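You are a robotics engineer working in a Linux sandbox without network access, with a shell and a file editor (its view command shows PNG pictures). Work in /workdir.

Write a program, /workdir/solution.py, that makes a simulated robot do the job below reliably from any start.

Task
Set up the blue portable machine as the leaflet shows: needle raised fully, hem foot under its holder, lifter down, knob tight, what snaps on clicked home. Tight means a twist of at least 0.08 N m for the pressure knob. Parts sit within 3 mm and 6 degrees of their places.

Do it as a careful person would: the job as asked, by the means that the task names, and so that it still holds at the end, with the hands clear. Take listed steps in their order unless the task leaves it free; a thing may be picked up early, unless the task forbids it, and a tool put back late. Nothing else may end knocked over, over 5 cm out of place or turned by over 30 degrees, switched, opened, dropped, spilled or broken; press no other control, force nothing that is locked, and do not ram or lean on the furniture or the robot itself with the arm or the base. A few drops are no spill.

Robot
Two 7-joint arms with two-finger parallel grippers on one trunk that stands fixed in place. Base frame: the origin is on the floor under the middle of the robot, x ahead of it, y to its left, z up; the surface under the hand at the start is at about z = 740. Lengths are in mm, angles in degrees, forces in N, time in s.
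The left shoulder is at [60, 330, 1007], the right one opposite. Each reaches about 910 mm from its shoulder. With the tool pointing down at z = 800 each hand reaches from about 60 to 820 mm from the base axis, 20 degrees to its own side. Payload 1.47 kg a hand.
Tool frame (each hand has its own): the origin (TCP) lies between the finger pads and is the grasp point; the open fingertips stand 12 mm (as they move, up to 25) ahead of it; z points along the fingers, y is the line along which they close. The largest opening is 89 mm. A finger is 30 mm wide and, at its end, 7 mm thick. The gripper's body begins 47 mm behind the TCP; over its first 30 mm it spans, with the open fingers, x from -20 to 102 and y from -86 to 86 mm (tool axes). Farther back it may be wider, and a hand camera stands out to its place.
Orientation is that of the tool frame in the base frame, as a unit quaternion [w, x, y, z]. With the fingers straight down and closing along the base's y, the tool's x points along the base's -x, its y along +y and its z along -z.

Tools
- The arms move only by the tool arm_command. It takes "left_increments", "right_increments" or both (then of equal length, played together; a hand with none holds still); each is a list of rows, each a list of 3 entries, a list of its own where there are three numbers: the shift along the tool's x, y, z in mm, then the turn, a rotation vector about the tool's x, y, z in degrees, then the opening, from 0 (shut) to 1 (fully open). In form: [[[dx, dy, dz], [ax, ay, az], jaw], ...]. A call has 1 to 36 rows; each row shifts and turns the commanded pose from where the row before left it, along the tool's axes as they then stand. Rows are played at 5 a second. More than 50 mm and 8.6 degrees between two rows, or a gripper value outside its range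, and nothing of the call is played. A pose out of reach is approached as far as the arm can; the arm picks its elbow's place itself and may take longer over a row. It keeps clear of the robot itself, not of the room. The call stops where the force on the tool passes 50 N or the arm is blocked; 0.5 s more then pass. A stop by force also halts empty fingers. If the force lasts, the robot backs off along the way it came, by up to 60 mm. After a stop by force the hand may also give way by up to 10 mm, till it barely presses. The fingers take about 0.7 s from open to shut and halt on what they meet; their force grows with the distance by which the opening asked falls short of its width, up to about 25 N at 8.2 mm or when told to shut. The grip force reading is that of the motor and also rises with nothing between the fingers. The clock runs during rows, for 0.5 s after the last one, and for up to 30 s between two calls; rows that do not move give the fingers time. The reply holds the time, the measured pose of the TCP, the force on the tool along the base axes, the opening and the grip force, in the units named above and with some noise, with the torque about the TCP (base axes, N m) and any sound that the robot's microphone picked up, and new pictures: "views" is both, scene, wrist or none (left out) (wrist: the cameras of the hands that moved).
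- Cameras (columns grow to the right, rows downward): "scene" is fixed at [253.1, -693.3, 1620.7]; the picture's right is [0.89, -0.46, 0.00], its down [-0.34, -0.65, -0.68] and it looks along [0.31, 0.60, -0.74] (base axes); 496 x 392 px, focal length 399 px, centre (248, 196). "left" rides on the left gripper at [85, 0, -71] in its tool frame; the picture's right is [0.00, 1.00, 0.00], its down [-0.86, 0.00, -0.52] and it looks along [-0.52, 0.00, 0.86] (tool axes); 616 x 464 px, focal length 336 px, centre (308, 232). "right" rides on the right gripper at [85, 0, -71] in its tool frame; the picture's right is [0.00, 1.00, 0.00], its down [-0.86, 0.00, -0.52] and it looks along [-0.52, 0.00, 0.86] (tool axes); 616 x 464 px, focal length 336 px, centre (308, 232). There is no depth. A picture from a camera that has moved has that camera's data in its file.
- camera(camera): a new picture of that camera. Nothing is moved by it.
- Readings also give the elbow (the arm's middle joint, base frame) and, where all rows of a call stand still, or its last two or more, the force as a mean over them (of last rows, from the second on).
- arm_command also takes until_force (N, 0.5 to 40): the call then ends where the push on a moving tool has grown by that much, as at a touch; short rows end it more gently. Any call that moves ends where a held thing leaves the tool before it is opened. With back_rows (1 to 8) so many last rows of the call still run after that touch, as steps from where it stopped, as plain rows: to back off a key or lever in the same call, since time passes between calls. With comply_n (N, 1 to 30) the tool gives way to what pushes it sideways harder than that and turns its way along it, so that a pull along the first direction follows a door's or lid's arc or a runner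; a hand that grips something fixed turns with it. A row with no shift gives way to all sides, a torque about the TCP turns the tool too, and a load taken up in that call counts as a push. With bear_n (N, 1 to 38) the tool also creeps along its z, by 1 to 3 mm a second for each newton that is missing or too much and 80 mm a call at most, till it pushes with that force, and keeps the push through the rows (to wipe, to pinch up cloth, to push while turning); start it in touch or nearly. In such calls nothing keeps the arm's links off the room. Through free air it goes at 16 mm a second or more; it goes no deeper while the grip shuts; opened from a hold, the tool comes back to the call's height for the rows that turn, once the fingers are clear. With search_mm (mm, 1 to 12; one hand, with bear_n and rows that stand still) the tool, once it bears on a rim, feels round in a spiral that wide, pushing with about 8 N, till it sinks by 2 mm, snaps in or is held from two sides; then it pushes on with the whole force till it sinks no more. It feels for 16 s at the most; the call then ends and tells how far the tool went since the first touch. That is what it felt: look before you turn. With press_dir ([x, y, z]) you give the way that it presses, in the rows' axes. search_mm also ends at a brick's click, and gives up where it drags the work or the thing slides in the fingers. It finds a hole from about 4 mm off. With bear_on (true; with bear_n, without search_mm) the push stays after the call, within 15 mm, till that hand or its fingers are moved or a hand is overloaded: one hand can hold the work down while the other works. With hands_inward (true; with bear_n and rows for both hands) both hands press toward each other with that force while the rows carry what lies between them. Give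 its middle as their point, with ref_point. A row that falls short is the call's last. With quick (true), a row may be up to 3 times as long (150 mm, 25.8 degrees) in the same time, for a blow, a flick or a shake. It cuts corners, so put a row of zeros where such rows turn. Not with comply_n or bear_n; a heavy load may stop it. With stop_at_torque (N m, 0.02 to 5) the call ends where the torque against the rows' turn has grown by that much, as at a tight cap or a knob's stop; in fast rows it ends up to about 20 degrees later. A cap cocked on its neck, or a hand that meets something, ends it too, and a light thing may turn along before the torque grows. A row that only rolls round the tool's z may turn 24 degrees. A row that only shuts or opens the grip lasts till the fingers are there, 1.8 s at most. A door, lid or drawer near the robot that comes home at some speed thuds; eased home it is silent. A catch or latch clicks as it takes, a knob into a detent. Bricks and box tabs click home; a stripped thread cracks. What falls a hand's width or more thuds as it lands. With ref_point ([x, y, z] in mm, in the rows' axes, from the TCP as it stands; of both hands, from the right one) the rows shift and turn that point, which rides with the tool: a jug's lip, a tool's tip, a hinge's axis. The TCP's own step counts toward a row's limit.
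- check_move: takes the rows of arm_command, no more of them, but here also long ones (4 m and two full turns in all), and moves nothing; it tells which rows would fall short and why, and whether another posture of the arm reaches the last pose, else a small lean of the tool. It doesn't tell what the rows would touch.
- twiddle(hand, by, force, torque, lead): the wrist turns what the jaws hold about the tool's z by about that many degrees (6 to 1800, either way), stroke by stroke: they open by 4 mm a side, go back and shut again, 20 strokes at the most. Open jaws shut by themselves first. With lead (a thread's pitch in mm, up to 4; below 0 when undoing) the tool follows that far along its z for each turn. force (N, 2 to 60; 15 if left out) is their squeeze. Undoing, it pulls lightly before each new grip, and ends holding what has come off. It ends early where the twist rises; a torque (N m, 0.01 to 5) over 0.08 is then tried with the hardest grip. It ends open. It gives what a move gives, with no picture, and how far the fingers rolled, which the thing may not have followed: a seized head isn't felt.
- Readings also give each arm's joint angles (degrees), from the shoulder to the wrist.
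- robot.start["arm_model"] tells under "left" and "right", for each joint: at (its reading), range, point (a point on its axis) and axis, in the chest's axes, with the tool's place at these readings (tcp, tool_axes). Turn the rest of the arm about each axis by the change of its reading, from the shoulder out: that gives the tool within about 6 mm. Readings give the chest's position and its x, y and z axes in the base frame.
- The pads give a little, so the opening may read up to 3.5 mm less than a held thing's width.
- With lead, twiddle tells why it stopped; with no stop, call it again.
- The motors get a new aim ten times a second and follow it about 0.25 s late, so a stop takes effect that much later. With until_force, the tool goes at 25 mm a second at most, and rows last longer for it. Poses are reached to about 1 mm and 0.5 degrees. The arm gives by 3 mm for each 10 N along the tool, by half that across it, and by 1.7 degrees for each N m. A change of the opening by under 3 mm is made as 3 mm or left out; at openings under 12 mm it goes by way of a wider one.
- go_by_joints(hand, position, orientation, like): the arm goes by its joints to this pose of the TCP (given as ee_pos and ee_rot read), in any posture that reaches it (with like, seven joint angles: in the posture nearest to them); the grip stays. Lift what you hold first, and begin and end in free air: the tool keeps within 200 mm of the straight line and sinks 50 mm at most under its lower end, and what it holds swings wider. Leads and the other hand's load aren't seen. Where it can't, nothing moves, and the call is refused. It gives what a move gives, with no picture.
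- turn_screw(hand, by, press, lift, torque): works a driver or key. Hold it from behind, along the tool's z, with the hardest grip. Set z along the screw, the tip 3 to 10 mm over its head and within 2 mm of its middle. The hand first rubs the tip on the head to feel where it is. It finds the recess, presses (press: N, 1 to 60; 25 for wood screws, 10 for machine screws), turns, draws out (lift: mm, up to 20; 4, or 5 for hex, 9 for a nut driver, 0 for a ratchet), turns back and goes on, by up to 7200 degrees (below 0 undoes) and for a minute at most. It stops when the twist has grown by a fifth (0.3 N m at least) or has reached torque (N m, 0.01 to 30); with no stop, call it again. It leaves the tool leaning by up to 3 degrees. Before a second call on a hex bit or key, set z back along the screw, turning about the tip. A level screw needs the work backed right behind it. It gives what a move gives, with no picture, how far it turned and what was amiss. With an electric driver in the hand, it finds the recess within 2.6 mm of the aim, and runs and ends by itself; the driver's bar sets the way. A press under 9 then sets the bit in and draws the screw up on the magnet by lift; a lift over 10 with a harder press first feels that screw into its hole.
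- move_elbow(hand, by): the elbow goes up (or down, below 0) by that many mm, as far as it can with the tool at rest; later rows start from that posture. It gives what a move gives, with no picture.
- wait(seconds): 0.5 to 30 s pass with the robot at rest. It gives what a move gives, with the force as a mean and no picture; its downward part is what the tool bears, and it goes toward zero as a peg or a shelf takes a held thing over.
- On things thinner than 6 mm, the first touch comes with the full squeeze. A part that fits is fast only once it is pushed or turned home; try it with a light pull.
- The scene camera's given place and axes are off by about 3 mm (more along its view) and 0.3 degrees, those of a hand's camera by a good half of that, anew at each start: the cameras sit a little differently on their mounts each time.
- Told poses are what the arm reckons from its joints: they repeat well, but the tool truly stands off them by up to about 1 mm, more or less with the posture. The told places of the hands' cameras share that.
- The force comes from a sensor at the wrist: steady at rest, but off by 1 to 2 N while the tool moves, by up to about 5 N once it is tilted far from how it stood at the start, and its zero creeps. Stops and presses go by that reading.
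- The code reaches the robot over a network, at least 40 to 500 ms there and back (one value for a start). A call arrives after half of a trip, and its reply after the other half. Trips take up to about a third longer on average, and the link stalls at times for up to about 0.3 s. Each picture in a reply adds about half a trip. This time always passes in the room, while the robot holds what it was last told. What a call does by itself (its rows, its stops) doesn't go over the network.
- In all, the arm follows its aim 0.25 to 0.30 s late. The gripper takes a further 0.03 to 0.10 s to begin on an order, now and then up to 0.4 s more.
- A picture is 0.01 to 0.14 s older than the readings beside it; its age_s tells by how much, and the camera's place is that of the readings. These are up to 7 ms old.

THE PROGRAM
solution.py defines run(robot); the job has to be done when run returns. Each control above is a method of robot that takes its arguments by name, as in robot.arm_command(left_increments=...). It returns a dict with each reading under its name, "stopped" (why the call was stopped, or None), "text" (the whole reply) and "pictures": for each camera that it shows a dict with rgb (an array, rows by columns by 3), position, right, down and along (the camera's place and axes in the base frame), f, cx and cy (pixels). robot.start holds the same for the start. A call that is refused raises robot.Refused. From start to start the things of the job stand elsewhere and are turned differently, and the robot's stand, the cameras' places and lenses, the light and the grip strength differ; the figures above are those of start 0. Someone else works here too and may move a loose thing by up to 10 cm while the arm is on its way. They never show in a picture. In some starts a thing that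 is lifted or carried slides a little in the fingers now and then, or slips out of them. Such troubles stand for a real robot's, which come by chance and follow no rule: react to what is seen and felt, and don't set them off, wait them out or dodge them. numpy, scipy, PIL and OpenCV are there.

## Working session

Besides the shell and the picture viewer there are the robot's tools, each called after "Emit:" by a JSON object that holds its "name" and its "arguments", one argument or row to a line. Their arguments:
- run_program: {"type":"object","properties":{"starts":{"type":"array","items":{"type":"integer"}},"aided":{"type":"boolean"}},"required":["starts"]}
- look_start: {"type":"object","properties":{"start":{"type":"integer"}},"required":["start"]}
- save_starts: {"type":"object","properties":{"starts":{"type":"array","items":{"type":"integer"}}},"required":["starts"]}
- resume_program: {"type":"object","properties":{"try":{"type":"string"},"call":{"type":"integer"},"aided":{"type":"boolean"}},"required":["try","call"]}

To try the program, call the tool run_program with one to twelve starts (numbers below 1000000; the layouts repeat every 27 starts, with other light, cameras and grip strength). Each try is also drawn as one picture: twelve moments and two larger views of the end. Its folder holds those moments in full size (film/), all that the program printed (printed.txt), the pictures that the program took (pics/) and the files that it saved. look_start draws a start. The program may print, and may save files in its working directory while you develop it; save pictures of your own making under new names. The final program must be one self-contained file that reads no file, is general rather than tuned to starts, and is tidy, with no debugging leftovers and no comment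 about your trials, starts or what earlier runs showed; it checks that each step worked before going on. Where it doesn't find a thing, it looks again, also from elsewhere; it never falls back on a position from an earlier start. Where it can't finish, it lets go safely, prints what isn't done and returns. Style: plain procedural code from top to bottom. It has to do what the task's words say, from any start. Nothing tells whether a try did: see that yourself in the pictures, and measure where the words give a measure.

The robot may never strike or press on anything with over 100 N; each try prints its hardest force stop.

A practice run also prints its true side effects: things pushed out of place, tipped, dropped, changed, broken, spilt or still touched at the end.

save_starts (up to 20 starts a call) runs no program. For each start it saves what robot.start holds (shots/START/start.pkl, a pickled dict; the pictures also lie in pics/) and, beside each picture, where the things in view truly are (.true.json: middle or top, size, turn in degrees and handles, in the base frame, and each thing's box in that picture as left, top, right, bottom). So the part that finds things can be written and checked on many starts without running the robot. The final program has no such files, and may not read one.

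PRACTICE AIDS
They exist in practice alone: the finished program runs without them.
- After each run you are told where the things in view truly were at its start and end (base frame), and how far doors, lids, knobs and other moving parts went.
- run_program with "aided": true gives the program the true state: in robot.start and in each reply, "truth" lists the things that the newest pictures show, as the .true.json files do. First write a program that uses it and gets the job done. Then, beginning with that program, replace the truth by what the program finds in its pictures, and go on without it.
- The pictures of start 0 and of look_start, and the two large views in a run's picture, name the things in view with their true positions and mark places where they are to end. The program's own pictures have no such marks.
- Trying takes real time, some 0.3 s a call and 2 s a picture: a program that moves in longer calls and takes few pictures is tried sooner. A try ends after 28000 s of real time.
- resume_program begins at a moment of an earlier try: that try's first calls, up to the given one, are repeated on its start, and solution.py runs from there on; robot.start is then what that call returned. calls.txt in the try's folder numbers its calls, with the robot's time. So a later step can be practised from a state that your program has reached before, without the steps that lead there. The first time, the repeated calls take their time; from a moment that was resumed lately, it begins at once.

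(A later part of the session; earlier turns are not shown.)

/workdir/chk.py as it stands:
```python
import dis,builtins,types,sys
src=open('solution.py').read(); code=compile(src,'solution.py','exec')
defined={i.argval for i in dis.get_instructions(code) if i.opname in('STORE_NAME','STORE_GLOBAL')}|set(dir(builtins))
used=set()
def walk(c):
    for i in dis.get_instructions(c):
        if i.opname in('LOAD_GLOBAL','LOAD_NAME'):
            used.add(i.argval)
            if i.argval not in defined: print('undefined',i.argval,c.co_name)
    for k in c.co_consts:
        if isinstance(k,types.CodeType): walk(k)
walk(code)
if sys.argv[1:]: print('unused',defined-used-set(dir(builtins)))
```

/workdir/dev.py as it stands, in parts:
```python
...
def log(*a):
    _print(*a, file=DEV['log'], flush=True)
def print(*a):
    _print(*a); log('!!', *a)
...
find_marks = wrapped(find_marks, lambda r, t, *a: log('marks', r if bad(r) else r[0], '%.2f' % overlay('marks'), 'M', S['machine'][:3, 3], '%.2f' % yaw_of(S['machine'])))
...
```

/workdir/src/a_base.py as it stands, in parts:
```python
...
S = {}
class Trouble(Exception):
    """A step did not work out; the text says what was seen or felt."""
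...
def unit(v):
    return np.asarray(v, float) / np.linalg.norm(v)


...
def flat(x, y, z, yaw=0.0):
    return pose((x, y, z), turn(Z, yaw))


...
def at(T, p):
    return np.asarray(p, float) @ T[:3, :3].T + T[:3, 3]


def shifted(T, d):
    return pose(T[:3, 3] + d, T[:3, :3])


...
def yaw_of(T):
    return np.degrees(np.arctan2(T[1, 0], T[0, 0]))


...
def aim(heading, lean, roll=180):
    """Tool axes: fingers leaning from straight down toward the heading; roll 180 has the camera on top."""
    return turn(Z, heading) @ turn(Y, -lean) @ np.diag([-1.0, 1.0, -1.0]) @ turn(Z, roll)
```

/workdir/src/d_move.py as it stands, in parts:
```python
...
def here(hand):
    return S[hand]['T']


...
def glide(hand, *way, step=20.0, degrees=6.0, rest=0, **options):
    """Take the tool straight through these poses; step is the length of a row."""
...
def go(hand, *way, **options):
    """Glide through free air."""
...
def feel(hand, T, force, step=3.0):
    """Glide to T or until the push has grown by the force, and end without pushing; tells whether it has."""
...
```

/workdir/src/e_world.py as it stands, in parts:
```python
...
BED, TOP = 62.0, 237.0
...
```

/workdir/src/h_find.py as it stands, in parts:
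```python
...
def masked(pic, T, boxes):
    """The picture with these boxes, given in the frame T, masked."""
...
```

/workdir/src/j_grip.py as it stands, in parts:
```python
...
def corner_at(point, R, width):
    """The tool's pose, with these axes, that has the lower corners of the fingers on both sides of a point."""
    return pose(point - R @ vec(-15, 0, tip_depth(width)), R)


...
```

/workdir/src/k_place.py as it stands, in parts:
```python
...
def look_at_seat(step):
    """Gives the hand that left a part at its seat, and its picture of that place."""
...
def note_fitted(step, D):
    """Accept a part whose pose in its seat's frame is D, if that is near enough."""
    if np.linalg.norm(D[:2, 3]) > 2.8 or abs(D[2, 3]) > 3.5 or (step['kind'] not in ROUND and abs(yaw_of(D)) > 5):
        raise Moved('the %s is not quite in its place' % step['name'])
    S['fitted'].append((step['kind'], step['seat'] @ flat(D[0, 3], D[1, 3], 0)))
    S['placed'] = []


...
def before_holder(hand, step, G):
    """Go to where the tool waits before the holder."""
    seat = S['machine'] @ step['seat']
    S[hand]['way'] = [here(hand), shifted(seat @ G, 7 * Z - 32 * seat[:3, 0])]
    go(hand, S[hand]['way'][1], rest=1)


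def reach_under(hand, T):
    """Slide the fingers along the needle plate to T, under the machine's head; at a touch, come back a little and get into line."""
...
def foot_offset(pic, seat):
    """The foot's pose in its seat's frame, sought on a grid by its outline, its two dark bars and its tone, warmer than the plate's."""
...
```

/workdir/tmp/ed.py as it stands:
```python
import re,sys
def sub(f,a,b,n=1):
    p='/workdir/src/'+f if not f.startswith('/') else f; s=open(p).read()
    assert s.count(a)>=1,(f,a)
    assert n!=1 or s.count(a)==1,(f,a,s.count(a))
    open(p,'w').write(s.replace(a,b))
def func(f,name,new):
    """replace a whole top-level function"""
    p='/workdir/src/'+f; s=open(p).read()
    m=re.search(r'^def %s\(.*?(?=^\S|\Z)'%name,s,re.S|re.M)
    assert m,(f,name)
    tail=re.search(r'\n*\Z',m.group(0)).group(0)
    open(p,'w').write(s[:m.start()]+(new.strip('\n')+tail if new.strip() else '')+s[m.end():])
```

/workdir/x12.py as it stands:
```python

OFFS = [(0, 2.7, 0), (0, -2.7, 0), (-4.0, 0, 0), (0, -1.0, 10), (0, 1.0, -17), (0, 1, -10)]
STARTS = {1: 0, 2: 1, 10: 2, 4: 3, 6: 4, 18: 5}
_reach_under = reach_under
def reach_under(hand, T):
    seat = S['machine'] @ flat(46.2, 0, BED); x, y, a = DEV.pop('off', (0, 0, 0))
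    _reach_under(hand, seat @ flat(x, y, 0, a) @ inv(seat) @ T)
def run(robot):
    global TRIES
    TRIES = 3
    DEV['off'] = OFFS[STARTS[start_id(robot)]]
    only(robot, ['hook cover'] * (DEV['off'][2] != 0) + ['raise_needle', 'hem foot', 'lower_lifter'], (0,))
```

Emit:
{"name": "run_program", "arguments": {
  "starts": [1,2,10,4,6,18]
}}

```text
start 1: the program ran to its end; ended at 178 s after 119 calls; force stops 0; side effects: none; picture: runs/039_start1/film.png
truly, at the start (base frame, mm): bobbin case middle [570.0, 382.0, 750.0], turned -111.0 degrees; wound bobbin middle [535.0, 320.0, 750.0], turned -111.0 degrees; bed extension middle [405.0, 31.0, 765.0], turned -92.0 degrees; rolled hem foot middle [500.0, 410.0, 758.0], turned -111.0 degrees; spool felt middle [578.0, -271.0, 754.0], turned -107.0 degrees; cotton reel middle [698.0, -307.0, 765.0], turned -107.0 degrees; spool felt middle [559.0, -333.0, 754.0], turned -107.0 degrees; cotton reel middle [679.0, -369.0, 765.0], turned -107.0 degrees; hook cover middle [623.0, 440.0, 753.0], turned -96.0 degrees; unwound bobbin middle [479.0, 342.0, 750.0], turned -111.0 degrees; pressure knob middle [577.0, 285.0, 752.0], turned -111.0 degrees; spool post middle [755.0, -324.0, 784.0], turned -107.0 degrees; spool cap middle [637.0, -289.0, 751.0], turned -107.0 degrees; spool post middle [741.0, -372.0, 784.0], turned -107.0 degrees; spool cap middle [619.0, -351.0, 751.0], turned -107.0 degrees; foot lifter middle [611.0, 23.0, 890.0], turned to 0.1 degrees (shut 0.0, open 50.0)
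truly, at the end (base frame, mm): bobbin case middle [570.0, 382.0, 750.0], turned -111.0 degrees; bed extension middle [405.0, 31.0, 765.0], turned -92.0 degrees; rolled hem foot middle [639.0, 86.0, 805.0], turned -90.0 degrees; spool felt middle [578.0, -271.0, 754.0], turned -107.0 degrees; cotton reel middle [698.0, -307.0, 765.0], turned -107.0 degrees; spool felt middle [559.0, -333.0, 754.0], turned -107.0 degrees; cotton reel middle [679.0, -369.0, 765.0], turned -107.0 degrees; hook cover middle [623.0, 440.0, 753.0], turned -96.0 degrees; pressure knob middle [577.0, 285.0, 752.0], turned -111.0 degrees; spool post middle [755.0, -324.0, 784.0], turned -107.0 degrees; spool cap middle [637.0, -289.0, 751.0], turned -107.0 degrees; spool post middle [741.0, -372.0, 784.0], turned -107.0 degrees; spool cap middle [619.0, -351.0, 751.0], turned -107.0 degrees; balance wheel middle [646.0, -190.0, 926.0], turned to 97.8 degrees (shut 0.0, open 200.0); hook parts tray middle [566.0, 345.0, 748.0], turned -111.0 degrees; foot holder middle [650.0, 85.0, 832.0], slid to 9.0 (shut 0.0, open 9.0)
truly, parts that move: foot lifter turns from 0 (shut) to 50 (open) degrees: 0.1 at the start, 0.1 to 49.9 on the way, 49.9 at the end; balance wheel turns from 0 (shut) to 200 (open) degrees: -0 at the start, -0 to 97.8 on the way, 97.8 at the end; foot holder slides from 0 (shut) to 9 (open) mm: 0 at the start, 0 to 9 on the way, 9 at the end

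start 2: the program ran to its end; ended at 174 s after 112 calls; force stops 0; side effects: none; picture: runs/039_start2/film.png
truly, at the start (base frame, mm): bobbin case middle [539.0, 267.0, 750.0], turned -56.0 degrees; wound bobbin middle [569.0, 203.0, 750.0], turned -56.0 degrees; bed extension middle [396.0, -153.0, 765.0], turned 109.0 degrees; rolled hem foot middle [475.0, 225.0, 758.0], turned -56.0 degrees; spool felt middle [529.0, -337.0, 754.0], turned -94.0 degrees; cotton reel middle [654.0, -346.0, 765.0], turned -94.0 degrees; spool felt middle [525.0, -402.0, 754.0], turned -94.0 degrees; cotton reel middle [649.0, -411.0, 765.0], turned -94.0 degrees; hook cover middle [421.0, 286.0, 752.0], turned 68.0 degrees; unwound bobbin middle [520.0, 169.0, 750.0], turned -56.0 degrees; pressure knob middle [622.0, 218.0, 752.0], turned -56.0 degrees; spool post middle [714.0, -350.0, 784.0], turned -94.0 degrees; spool cap middle [591.0, -341.0, 751.0], turned -94.0 degrees; spool post middle [710.0, -400.0, 784.0], turned -94.0 degrees; spool cap middle [587.0, -406.0, 751.0], turned -94.0 degrees; foot lifter middle [611.0, -77.0, 890.0], turned to 0.1 degrees (shut 0.0, open 50.0)
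truly, at the end (base frame, mm): bed extension middle [396.0, -153.0, 765.0], turned 109.0 degrees; rolled hem foot middle [640.0, -14.0, 805.0], turned -90.0 degrees; spool felt middle [529.0, -337.0, 754.0], turned -94.0 degrees; cotton reel middle [654.0, -346.0, 765.0], turned -94.0 degrees; spool felt middle [525.0, -402.0, 754.0], turned -94.0 degrees; cotton reel middle [649.0, -411.0, 765.0], turned -94.0 degrees; spool post middle [714.0, -350.0, 784.0], turned -94.0 degrees; spool cap middle [591.0, -341.0, 751.0], turned -94.0 degrees; spool post middle [710.0, -400.0, 784.0], turned -94.0 degrees; spool cap middle [587.0, -406.0, 751.0], turned -94.0 degrees; balance wheel middle [648.0, -290.0, 926.0], turned to 99.0 degrees (shut 0.0, open 200.0); portable machine middle [626.0, -96.0, 866.0], turned -90.0 degrees; foot lifter middle [627.0, -77.0, 855.0], turned to 49.9 degrees (shut 0.0, open 50.0); hook parts tray middle [567.0, 243.0, 748.0], turned -56.0 degrees; spool parts tray middle [616.0, -388.0, 748.0], turned -94.0 degrees
truly, parts that move: foot lifter turns from 0 (shut) to 50 (open) degrees: 0.1 at the start, 0.1 to 49.9 on the way, 49.9 at the end; balance wheel turns from 0 (shut) to 200 (open) degrees: -0 at the start, -0 to 99 on the way, 99 at the end; foot holder slides from 0 (shut) to 9 (open) mm: 0 at the start, 0 to 0.1 on the way, 0.1 at the end

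start 10: the program ran to its end; ended at 769 s after 339 calls; force stops 0; side effects: none; picture: runs/039_start10/film.png
truly, at the start (base frame, mm): bobbin case middle [549.0, 313.0, 750.0], turned -83.0 degrees; wound bobbin middle [547.0, 243.0, 750.0], turned -83.0 degrees; bed extension middle [427.0, -97.0, 765.0], turned -177.0 degrees; rolled hem foot middle [473.0, 305.0, 758.0], turned -83.0 degrees; spool felt middle [586.0, -315.0, 754.0], turned -105.0 degrees; cotton reel middle [706.0, -348.0, 765.0], turned -105.0 degrees; spool felt middle [569.0, -377.0, 754.0], turned -105.0 degrees; cotton reel middle [689.0, -410.0, 765.0], turned -105.0 degrees; hook cover middle [827.0, 82.0, 746.0], turned -67.0 degrees; unwound bobbin middle [488.0, 235.0, 750.0], turned -83.0 degrees; pressure knob middle [601.0, 232.0, 752.0], turned -83.0 degrees; spool post middle [764.0, -364.0, 784.0], turned -105.0 degrees; spool cap middle [646.0, -331.0, 751.0], turned -105.0 degrees; spool post middle [751.0, -412.0, 784.0], turned -105.0 degrees; spool cap middle [628.0, -394.0, 751.0], turned -105.0 degrees; foot lifter middle [611.0, -27.0, 890.0], turned to 0.1 degrees (shut 0.0, open 50.0)
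truly, at the end (base frame, mm): bobbin case middle [549.0, 313.0, 750.0], turned -83.0 degrees; wound bobbin middle [547.0, 243.0, 750.0], turned -83.0 degrees; bed extension middle [427.0, -97.0, 765.0], turned -177.0 degrees; rolled hem foot middle [623.0, 36.0, 805.0], turned -90.0 degrees; spool felt middle [586.0, -315.0, 754.0], turned -105.0 degrees; cotton reel middle [706.0, -348.0, 765.0], turned -105.0 degrees; spool felt middle [569.0, -377.0, 754.0], turned -105.0 degrees; cotton reel middle [689.0, -410.0, 765.0], turned -105.0 degrees; hook cover middle [827.0, 82.0, 746.0], turned -67.0 degrees; unwound bobbin middle [488.0, 235.0, 750.0], turned -83.0 degrees; pressure knob middle [601.0, 232.0, 752.0], turned -83.0 degrees; spool post middle [764.0, -364.0, 784.0], turned -105.0 degrees; spool cap middle [646.0, -331.0, 751.0], turned -105.0 degrees; spool post middle [751.0, -412.0, 784.0], turned -105.0 degrees; spool cap middle [628.0, -394.0, 751.0], turned -105.0 degrees; balance wheel middle [647.0, -240.0, 926.0], turned to 99.1 degrees (shut 0.0, open 200.0)
truly, parts that move: foot lifter turns from 0 (shut) to 50 (open) degrees: 0.1 at the start, 0.1 to 49.9 on the way, 49.9 at the end; balance wheel turns from 0 (shut) to 200 (open) degrees: -0 at the start, -0 to 99.2 on the way, 99.1 at the end; foot holder slides from 0 (shut) to 9 (open) mm: 0.1 at the start, 0 to 0.1 on the way, 0 at the end
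Trying again: the foot lay askew under its holder
Trying again: the hem foot is not to be seen
Not done: hem foot the hem foot is not where it was seen

start 4: the program ran to its end; ended at 391 s after 266 calls; force stops 0; side effects: none; picture: runs/039_start4/film.png
truly, at the start (base frame, mm): bobbin case middle [595.0, 290.0, 750.0], turned -90.0 degrees; wound bobbin middle [585.0, 220.0, 750.0], turned -90.0 degrees; bed extension middle [432.0, 64.0, 765.0], turned 171.0 degrees; rolled hem foot middle [519.0, 291.0, 758.0], turned -90.0 degrees; spool felt middle [510.0, -363.0, 754.0], turned -99.0 degrees; cotton reel middle [634.0, -383.0, 765.0], turned -99.0 degrees; spool felt middle [500.0, -427.0, 754.0], turned -99.0 degrees; cotton reel middle [624.0, -447.0, 765.0], turned -99.0 degrees; hook cover middle [317.0, 171.0, 746.0], turned 162.0 degrees; unwound bobbin middle [525.0, 220.0, 750.0], turned -90.0 degrees; pressure knob middle [637.0, 203.0, 752.0], turned -90.0 degrees; spool post middle [693.0, -392.0, 784.0], turned -99.0 degrees; spool cap middle [572.0, -373.0, 751.0], turned -99.0 degrees; spool post middle [685.0, -442.0, 784.0], turned -99.0 degrees; spool cap middle [561.0, -437.0, 751.0], turned -99.0 degrees; foot lifter middle [611.0, -27.0, 890.0], turned to 0.1 degrees (shut 0.0, open 50.0)
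truly, at the end (base frame, mm): bobbin case middle [595.0, 290.0, 750.0], turned -90.0 degrees; wound bobbin middle [585.0, 220.0, 750.0], turned -90.0 degrees; bed extension middle [431.0, 64.0, 765.0], turned 172.0 degrees; rolled hem foot middle [639.0, 37.0, 805.0], turned -91.0 degrees; spool felt middle [510.0, -363.0, 754.0], turned -99.0 degrees; cotton reel middle [634.0, -383.0, 765.0], turned -99.0 degrees; spool felt middle [500.0, -427.0, 754.0], turned -99.0 degrees; cotton reel middle [624.0, -447.0, 765.0], turned -99.0 degrees; hook cover middle [593.0, 35.0, 804.0], turned -90.0 degrees; pressure knob middle [637.0, 203.0, 752.0], turned -90.0 degrees; spool post middle [693.0, -392.0, 784.0], turned -99.0 degrees; spool cap middle [572.0, -373.0, 751.0], turned -99.0 degrees; spool post middle [685.0, -442.0, 784.0], turned -99.0 degrees; spool cap middle [561.0, -437.0, 751.0], turned -99.0 degrees; balance wheel middle [648.0, -239.0, 926.0], turned to 99.6 degrees (shut 0.0, open 200.0); portable machine middle [626.0, -46.0, 866.0], turned -90.0 degrees
truly, parts that move: foot lifter turns from 0 (shut) to 50 (open) degrees: 0.1 at the start, 0.1 to 49.9 on the way, 49.9 at the end; balance wheel turns from 0 (shut) to 200 (open) degrees: -0 at the start, -0 to 99.6 on the way, 99.6 at the end; needle rod slides from -1 (shut) to 21 (open) mm: -0 at the start, -0 to 20 on the way, 20 at the end; foot holder slides from 0 (shut) to 9 (open) mm: 0.1 at the start, 0.1 to 0.1 on the way, 0.1 at the end
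Trying again: the foot lay askew under its holder

start 6: the program ran to its end; ended at 309 s after 190 calls; force stops 0; side effects: none; picture: runs/039_start6/film.png
truly, at the start (base frame, mm): bobbin case middle [564.0, 325.0, 750.0], turned -82.0 degrees; wound bobbin middle [564.0, 255.0, 750.0], turned -82.0 degrees; bed extension middle [426.0, -125.0, 765.0], turned 164.0 degrees; rolled hem foot middle [489.0, 316.0, 758.0], turned -82.0 degrees; spool felt middle [442.0, -397.0, 754.0], turned -70.0 degrees; cotton reel middle [559.0, -353.0, 765.0], turned -70.0 degrees; spool felt middle [465.0, -458.0, 754.0], turned -70.0 degrees; cotton reel middle [582.0, -414.0, 765.0], turned -70.0 degrees; hook cover middle [421.0, 35.0, 746.0], turned 2.0 degrees; unwound bobbin middle [504.0, 246.0, 750.0], turned -82.0 degrees; pressure knob middle [618.0, 245.0, 752.0], turned -82.0 degrees; spool post middle [616.0, -332.0, 784.0], turned -70.0 degrees; spool cap middle [500.0, -375.0, 751.0], turned -70.0 degrees; spool post middle [633.0, -379.0, 784.0], turned -70.0 degrees; spool cap middle [523.0, -436.0, 751.0], turned -70.0 degrees; foot lifter middle [611.0, -27.0, 890.0], turned to 0.1 degrees (shut 0.0, open 50.0)
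truly, at the end (base frame, mm): bobbin case middle [564.0, 325.0, 750.0], turned -82.0 degrees; wound bobbin middle [564.0, 255.0, 750.0], turned -82.0 degrees; bed extension middle [426.0, -125.0, 765.0], turned 164.0 degrees; rolled hem foot middle [610.0, 35.0, 804.0], turned -109.0 degrees; spool felt middle [442.0, -397.0, 754.0], turned -70.0 degrees; cotton reel middle [559.0, -353.0, 765.0], turned -70.0 degrees; spool felt middle [465.0, -458.0, 754.0], turned -70.0 degrees; cotton reel middle [582.0, -414.0, 765.0], turned -70.0 degrees; hook cover middle [593.0, 35.0, 804.0], turned -90.0 degrees; unwound bobbin middle [504.0, 246.0, 750.0], turned -82.0 degrees; pressure knob middle [618.0, 245.0, 752.0], turned -82.0 degrees; spool post middle [616.0, -332.0, 784.0], turned -70.0 degrees; spool cap middle [500.0, -375.0, 751.0], turned -70.0 degrees; spool post middle [633.0, -379.0, 784.0], turned -70.0 degrees; spool cap middle [523.0, -436.0, 751.0], turned -70.0 degrees; balance wheel middle [648.0, -239.0, 926.0], turned to 98.3 degrees (shut 0.0, open 200.0)
truly, parts that move: foot lifter turns from 0 (shut) to 50 (open) degrees: 0.1 at the start, 0.1 to 49.9 on the way, 49.9 at the end; balance wheel turns from 0 (shut) to 200 (open) degrees: -0 at the start, -0 to 98.3 on the way, 98.3 at the end; needle rod slides from -1 (shut) to 21 (open) mm: -0 at the start, -0 to -0 on the way, -0 at the end; foot holder slides from 0 (shut) to 9 (open) mm: 0 at the start, 0 to 0.1 on the way, 0.1 at the end
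Trying again: the foot lay askew under its holder
Trying again: no arm reaches the hem foot
Not done: hem foot no arm reaches the hem foot

start 18: the program ran to its end; ended at 481 s after 294 calls; force stops 0; side effects: none; picture: runs/039_start18/film.png
truly, at the start (base frame, mm): bobbin case middle [661.0, 230.0, 750.0], turned -89.0 degrees; wound bobbin middle [652.0, 160.0, 750.0], turned -89.0 degrees; bed extension middle [508.0, -218.0, 765.0], turned -119.0 degrees; rolled hem foot middle [585.0, 231.0, 758.0], turned -89.0 degrees; spool felt middle [626.0, -394.0, 754.0], turned -75.0 degrees; cotton reel middle [746.0, -362.0, 765.0], turned -75.0 degrees; spool felt middle [642.0, -457.0, 754.0], turned -75.0 degrees; cotton reel middle [763.0, -425.0, 765.0], turned -75.0 degrees; hook cover middle [595.0, 351.0, 746.0], turned -165.0 degrees; unwound bobbin middle [592.0, 160.0, 750.0], turned -89.0 degrees; pressure knob middle [704.0, 144.0, 752.0], turned -89.0 degrees; spool post middle [805.0, -347.0, 784.0], turned -75.0 degrees; spool cap middle [686.0, -378.0, 751.0], turned -75.0 degrees; spool post middle [817.0, -396.0, 784.0], turned -75.0 degrees; spool cap middle [702.0, -441.0, 751.0], turned -75.0 degrees; foot lifter middle [661.0, -76.0, 890.0], turned to 0.1 degrees (shut 0.0, open 50.0)
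truly, at the end (base frame, mm): wound bobbin middle [652.0, 160.0, 750.0], turned -89.0 degrees; bed extension middle [508.0, -218.0, 765.0], turned -119.0 degrees; rolled hem foot middle [687.0, -13.0, 805.0], turned -95.0 degrees; spool felt middle [626.0, -394.0, 754.0], turned -75.0 degrees; cotton reel middle [746.0, -362.0, 765.0], turned -75.0 degrees; spool felt middle [642.0, -457.0, 754.0], turned -75.0 degrees; cotton reel middle [763.0, -425.0, 765.0], turned -75.0 degrees; hook cover middle [644.0, -15.0, 804.0], turned -90.0 degrees; unwound bobbin middle [592.0, 160.0, 750.0], turned -89.0 degrees; pressure knob middle [704.0, 144.0, 752.0], turned -89.0 degrees; spool post middle [805.0, -347.0, 784.0], turned -75.0 degrees; spool cap middle [686.0, -378.0, 751.0], turned -75.0 degrees; spool post middle [817.0, -396.0, 784.0], turned -75.0 degrees; spool cap middle [702.0, -441.0, 751.0], turned -75.0 degrees; balance wheel middle [698.0, -289.0, 926.0], turned to 100.2 degrees (shut 0.0, open 200.0); portable machine middle [677.0, -96.0, 866.0], turned -90.0 degrees
truly, parts that move: foot lifter turns from 0 (shut) to 50 (open) degrees: 0.1 at the start, 0.1 to 40.2 on the way, 39.9 at the end; balance wheel turns from 0 (shut) to 200 (open) degrees: -0 at the start, -0 to 100.2 on the way, 100.2 at the end; needle rod slides from -1 (shut) to 21 (open) mm: -0 at the start, -0 to -0 on the way, -0 at the end; foot holder slides from 0 (shut) to 9 (open) mm: 0 at the start, 0 to 0.1 on the way, 0.1 at the end
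3 (right hand): the force on the tool changed by as much as was asked; the commanded pose now lies on the row's line, as far along as the tool got
Not done: hem foot stopped in row 2 (right hand): the force on the tool changed by as much as was asked; the commanded pose now lies on the row's line, as far along as the tool got
Trying again: the lifter does not go all the way down
Trying again: the lifter does not go all the way down
Not done: lower_lifter the lifter does not go all the way down
```

```bash
cd /workdir; for s in 1 2 10 4 6 18; do echo "== $s"; grep -E "foot offset|!!|begin_at the hem" runs/039_start$s/log.txt | cut -c1-110; done; python3 - <<'E'
for s,n in ((1,11),(10,24),(6,11),(18,30)):
    L=open('/workdir/runs/039_start%d/log.txt'%s).read()
    i=L.find('foot offset'); print(s); print('\n'.join(l[:150].replace('stopped in row','STOP').replace(': the force on the tool changed by','') for l in L[i:].split('\n')[:n] if not l.startswith(('begin','marks'))))
E
```

```text
== 1
begin_at the hem foot 0.5s ('left', 'cost 283', 'head -20 lean 68', [35.0, 9.0, -65.0, 158.0, 123.0, 64.0, -15
foot offset [-1.  2.  0.  0.  0.  0.]
foot offset [-1.5  1.   0.   0.   0.   0. ]
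== 2
begin_at the hem foot 0.5s ('right', 'cost 94', 'head 33 lean 69', [31.0, 34.0, 33.0, 127.0, -144.0, 58.0, 150
foot offset [ 0.  -2.5  0.   0.   0.   0. ]
foot offset [-1. -1.  0.  0.  0. -2.]
== 10
begin_at the hem foot 0.4s ('right', 'cost 80', 'head 7 lean 69', [84.0, 52.0, -8.0, 86.0, -85.0, 57.0, 134.0]
foot offset [-2.5 -0.5  0.   0.   0.   2. ]
foot offset [-3.   0.5  0.   0.   0.   0. ]
foot offset [-3.5 -0.5  0.   0.   0.   2. ]
foot offset [-3.   0.5  0.   0.   0.  -2. ]
foot offset [-3.  0.  0.  0.  0.  0.]
foot offset [-3.5  0.   0.   0.   0.  -2. ]
!! Trying again: the foot lay askew under its holder
!! Trying again: the hem foot is not to be seen
begin_at the hem foot 0.3s ('left', 'cost 194', 'head 2 lean 68', [56.0, 45.0, 7.0, 119.0, 70.0, -67.0, -18.0]
!! Not done: hem foot the hem foot is not where it was seen
== 4
begin_at the hem foot 0.4s ('right', 'cost 124', 'head 0 lean 67', [84.0, 58.0, -16.0, 76.0, -72.0, 54.0, 126.
foot offset [-1. -1.  0.  0.  0. 10.]
foot offset [-2.  -1.5  0.   0.   0.  10. ]
foot offset [-2.5 -0.5  0.   0.   0.  10. ]
foot offset [-3.5 -0.5  0.   0.   0.  10. ]
foot offset [-4.  2.  0.  0.  0.  6.]
foot offset [-4.  1.  0.  0.  0.  4.]
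!! Trying again: the foot lay askew under its holder
begin_at the hem foot 0.2s ('left', 'cost 200', 'head 4 lean 67', [45.0, 19.0, 2.0, 132.0, -112.0, 52.0, 149.0
foot offset [-0.5  0.5  0.   0.   0.   0. ]
== 6
begin_at the hem foot 0.4s ('right', 'cost 132', 'head 7 lean 66', [80.0, 53.0, -6.0, 82.0, -84.0, 56.0, 130.0
foot offset [ -4.    1.5   0.    0.    0.  -18. ]
!! Trying again: the foot lay askew under its holder
begin_at the hem foot 1.3s no arm reaches the hem foot
!! Trying again: no arm reaches the hem foot
begin_at the hem foot 1.3s no arm reaches the hem foot
!! Not done: hem foot no arm reaches the hem foot
== 18
begin_at the hem foot 0.4s ('right', 'cost 128', 'head 1 lean 67', [89.0, 56.0, -33.0, 88.0, -70.0, 38.0, 130.
foot offset [-0.5  0.5  0.   0.   0.  -8. ]
!! Trying again: stopped in row 3 (right hand): the force on the tool changed by as much as was asked; the com
foot offset [-1.5  1.   0.   0.   0.  -6. ]
!! Trying again: stopped in row 3 (right hand): the force on the tool changed by as much as was asked; the com
foot offset [-3.  0.  0.  0.  0. -4.]
foot offset [-3.   0.5  0.   0.   0.  -4. ]
foot offset [-3.  1.  0.  0.  0. -4.]
!! Not done: hem foot stopped in row 2 (right hand): the force on the tool changed by as much as was asked; th
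!! Trying again: the lifter does not go all the way down
!! Trying again: the lifter does not go all the way down
!! Not done: lower_lifter the lifter does not go all the way down
1
foot offset [-1.  2.  0.  0.  0.  0.]
  #89 t132 l [576.9  85.  830.1] F [-0.4  0.4 -0.7] tz -0.01 w 0.0  
  #90 t133 l [597.2  85.9 829.4] F [-0.4  0.4 -0.8] tz -0.02 w 0.0  
  #91 t136 l [609.1  85.2 828.9] F [-0.2  0.3 -0.7] tz -0.01 w 0.0 until_force=3 
  #92 t137 l [608.9  85.  830.2] F [-0.4  0.4 -0.9] tz -0.01 w 0.0  
  #93 t138 l [609.5  84.3 830. ] F [-1.1  0.3 -0.4] tz -0.00 w 0.0  
  #94 t139 l [609.3  85.2 829.9] F [-1.1  0.2 -0.8] tz -0.01 w 0.0  
  #95 t140 l [609.6  85.7 825.7] F [-0.2  0.2 -0.1] tz -0.01 w 0.0 until_force=3 STOP 5 (left hand) as muc
  #96 t142 l [609.9  85.2 824.9] F [-4.4  4.1  5.2] tz -0.02 w 0.0 bear_n=5 
  #97 t144 l [609.8  83.4 828.3] F [-2.   1.2 -1.3] tz -0.02 w 0.0  
  #98 t144 l [609.5  84.4 833.3] F [-2.7 -1.1 -0.9] tz 0.02 w 0.0 until_force=6 
10
foot offset [-2.5 -0.5  0.   0.   0.   2. ]
  #77 t146 r [575.9  34.5 828.8] F [-0.2  0.4 -0.4] tz -0.05 w 0.0  
  #78 t148 r [595.7  34.1 829.3] F [-0.1  0.3 -0.5] tz -0.05 w 0.0  
  #79 t151 r [607.8  34.4 828.7] F [-0.2  0.3 -0.2] tz -0.05 w 0.0 until_force=3 
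  #80 t154 r [607.7  33.9 824.8] F [-0.1  0.3  0.3] tz -0.04 w 0.0 until_force=3 STOP 6 (right hand) as mu
  #81 t156 r [610.   35.8 824.4] F [-4.1 -2.1  6. ] tz -0.03 w 0.0 bear_n=5 
  #82 t158 r [609.5  35.7 827.7] F [-0.3  0.2 -0.4] tz -0.05 w 0.0  
  #83 t159 r [609.8  36.  831.2] F [-2.7  0.  -1.4] tz -0.05 w 0.0 until_force=6 
  #84 t161 r [562.9  36.1 848.2] F [0.2 0.4 0. ] tz -0.05 w 0.0  
  #85 t164 r [562.9  36.  848.2] F [ 0.   0.3 -0.3] tz -0.04 w 88.9  
  #86 t165 r [562.9  36.  848.2] F [-0.1  0.3 -0.3] tz -0.05 w 88.9  
  #87 P14 picture right w 88.9
foot offset [-3.   0.5  0.   0.   0.   0. ]
  #88 t169 r [574.8  36.  829.2] F [ 0.1  0.4 -0.3] tz -0.04 w 0.0  
  #89 t171 r [595.3  35.8 828.7] F [-0.4  0.7 -1. ] tz -0.05 w 0.0  
  #90 t174 r [607.2  34.9 829.7] F [-0.3  0.3 -0.5] tz -0.04 w 0.0 until_force=3 
  #91 t176 r [607.4  36.8 829.6] F [ 0.2  0.4 -0.5] tz -0.05 w 0.0  
  #92 t177 r [607.2  36.4 828.6] F [ 0.   0.4 -0.5] tz -0.05 w 0.0  
  #93 t178 r [607.4  36.3 829. ] F [ 0.1  0.5 -0.4] tz -0.05 w 0.0  
  #94 t181 r [607.8  36.5 824.8] F [0.2 0.5 0.3] tz -0.04 w 0.0 until_force=3 STOP 6 (right hand) as much 
  #95 t183 r [609.7  36.6 824.2] F [-3.3  0.1  4.6] tz -0.04 w 0.0 bear_n=5 
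  #96 t185 r [609.8  35.1 827. ] F [-2.7 -0.1 -0.4] tz -0.04 w 0.0  
6
foot offset [ -4.    1.5   0.    0.    0.  -18. ]
  #152 t234 r [576.4  39.  829.1] F [ 0.  -0.2  0.4] tz -0.07 w 0.0  
  #153 t236 r [595.5  39.2 829.2] F [ 0.  -0.7  0.3] tz -0.06 w 0.0  
  #154 t238 r [607.7  39.3 829.3] F [ 0.2 -0.7  0.1] tz -0.06 w 0.0 until_force=3 
  #155 t240 r [607.5  39.6 825.3] F [ 0.2 -0.6  1.1] tz -0.06 w 0.0 until_force=3 STOP 6 (right hand) as m
  #156 t244 r [575.6  38.  823.8] F [ 2.1 -1.   5. ] tz -0.07 w 0.0 bear_n=5 
  #157 t246 r [572.5  37.8 827.1] F [ 0.2 -0.7  0.2] tz -0.06 w 0.0  
  #158 t247 r [576.5  38.3 831.6] F [ 0.1 -0.7  0. ] tz -0.06 w 0.0 until_force=6 
  #159 t249 r [562.4  36.6 846.9] F [ 0.3 -0.3  0.2] tz -0.06 w 0.0  
!! Trying again: the foot lay askew under its holder
  #160 t250 r [488.9 -16.1 887.4] F [ 0.  -0.7  0.1] tz -0.06 w 0.0 travel 
18
foot offset [-0.5  0.5  0.   0.   0.  -8. ]
  #156 t240 r [628.6 -11.4 828.9] F [-0.3  0.5 -0.2] tz -0.00 w 0.0  
  #157 t242 r [648.9 -11.6 829.2] F [ 0.   0.4 -0.1] tz -0.01 w 0.0  
  #158 t244 r [660.  -12.3 829.1] F [-1.1  0.   0.5] tz 0.01 w 0.0 until_force=3 
  #159 t245 r [660. -11. 829.] F [-1.3 -0.1  0.1] tz 0.00 w 0.0  
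  #160 t246 r [660.  -11.2 829.1] F [-2.4  1.1 -0.1] tz -0.00 w 0.0  
  #161 t248 r [660.1 -11.1 829. ] F [-1.6  1.7 -0.5] tz -0.03 w 0.0  
  #162 t249 r [660.2 -11.2 829. ] F [-3.4  1.8 -0.2] tz -0.03 w 0.0  
  #163 t250 r [660.2 -11.6 827.6] F [-2.4  1.  -0.5] tz -0.02 w 0.0 until_force=3 STOP 4 (right hand) as m
  #164 t253 r [660.1 -14.7 824.4] F [-6.3  1.9  5.1] tz -0.01 w 0.0 bear_n=5 
  #165 t254 r [659.9 -15.7 826. ] F [-5.2  1.9 -1.9] tz -0.02 w 0.0  
  #166 t256 r [660.4 -16.5 831.2] F [-1.1  0.7  0.8] tz -0.01 w 0.0 until_force=6 STOP 3 (right hand) as m
  #167 t258 r [628.4 -11.7 828.2] F [0.4 0.1 0.3] tz -0.01 w 0.0 until_force=10 
  #168 t260 r [612.8 -14.3 847.5] F [ 0.2  0.3 -0.1] tz 0.01 w 0.0 until_force=10 
!! Trying again: STOP 3 (right hand) as much as was asked; the commanded pose now lies on the row's line, 
  #169 t262 r [534.7 -58.7 888.5] F [ 0.   0.5 -0.1] tz 0.00 w 0.0 travel 
  #170 t264 r [ 582.2  -91.4 1046.1] F [ 0.2  0.3 -0.2] tz 0.00 w 0.0  
  #171 t266 r [ 440.3 -312.9 1130.5] F [0.  0.5 0.1] tz -0.00 w 0.0  
  #172 t269 l [ 554.7   29.7 1135.5] F [0.3 0.5 0. ] tz -0.01 w 11.9 travel 
  #173 t270 l [ 554.8   30.1 1135.6] F [ 0.3  0.4 -0.2] tz -0.01 w 88.7  
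  #174 t271 l [ 554.8   30.1 1135.6] F [ 0.3  0.3 -0.4] tz -0.02 w 88.7  
  #175 P25 picture left w 88.7
  #176 t274 l [ 439.7  313.6 1129.7] F [-0.1  0.1  0.1] tz -0.03 w 88.7 travel 
  #177 t277 r [ 624.3  -83.4 1175.7] F [-0.3  0.   0.1] tz -0.00 w 0.0 travel 
  #178 t279 r [ 624.3  -83.4 1175.7] F [-0.2 -0.1  0. ] tz -0.00 w 88.7  
  #179 t280 r [ 624.3  -83.4 1175.7] F [-0.3  0.1  0. ] tz -0.00 w 88.7  
  #180 P26 picture right w 88.7
machine [643.01, -14.64, 740.0, 0.0]
```

```bash
cd /workdir; python3 - <<'E'
import sys; sys.path.insert(0,'tmp')
from ed import *
func('k_place.py','drag_foot','''
def drag_foot(hand, step, D, shift):
    """Bear with the shut fingertips on the front of the foot, which lies at D, clear of the needle, and draw it along by shift."""
    seat = S['machine'] @ step['seat']
    G = corner_at(at(D, (-9.5 - max(0, D[0, 3]), 0.5, 0)), aim(0, 82), 0)
    S[hand]['jaw'] = 0
    before_holder(hand, step, G)
    reach_under(hand, shifted(seat @ G, 7.5 * Z))
    feel(hand, shifted(here(hand), -8.5 * Z), 3, step=1.5)
    T = here(hand)
    glide(hand, T, T, shifted(T, seat[:3, :3] @ (shift + 0.4 * unit(shift))), step=3, rest=2, bear_n=3, press_dir=(-Z @ T[:3, :3]).tolist())
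    glide(hand, shifted(here(hand), 9 * Z), step=3, rest=1)
    go(hand, shifted(here(hand), -15 * seat[:3, 0]), S[hand]['way'][0], step=10)
''')
func('k_place.py','set_straight','''
def set_straight(step):
    """Check the foot under its holder and draw it to its place while it lies off; if that does not help, draw it out to take it anew."""
    for tries_left in range(4, -1, -1):
        hand, pic = look_at_seat(step)
        find_marks(masked(pic, S['machine'] @ step['seat'], [(-24, 24, -11, 11, 0, 5)]), step['seat'][:3, 3], 0.25)
        D = foot_offset(pic, S['machine'] @ step['seat'])
        if abs(yaw_of(D)) > 7:
            break
        if abs(D[0, 3] + 0.2) < 1.9 and abs(D[1, 3]) < 1.2:
            return note_fitted(step, flat(*D[:3, 3]))
        if tries_left:
            drag_foot(hand, step, D, -D[:3, 3])
    drag_foot(hand, step, D, -(46 + D[0, 3]) * X)
    S.update(placed=[], lost=BED * Z)
    raise Trouble('the foot lay askew under its holder')
''')
E
sed -i 's/^OFFS = .*/OFFS = [(2.5, 3.2, 0), (0, -3, 0), (-4.5, 0, 0), (-3, -2.0, 2), (0, 1.0, -17), (0, 2.5, -3)]/' x12.py
python3 build.py dev.py x12.py; python3 chk.py
```

```text
(no output)
```

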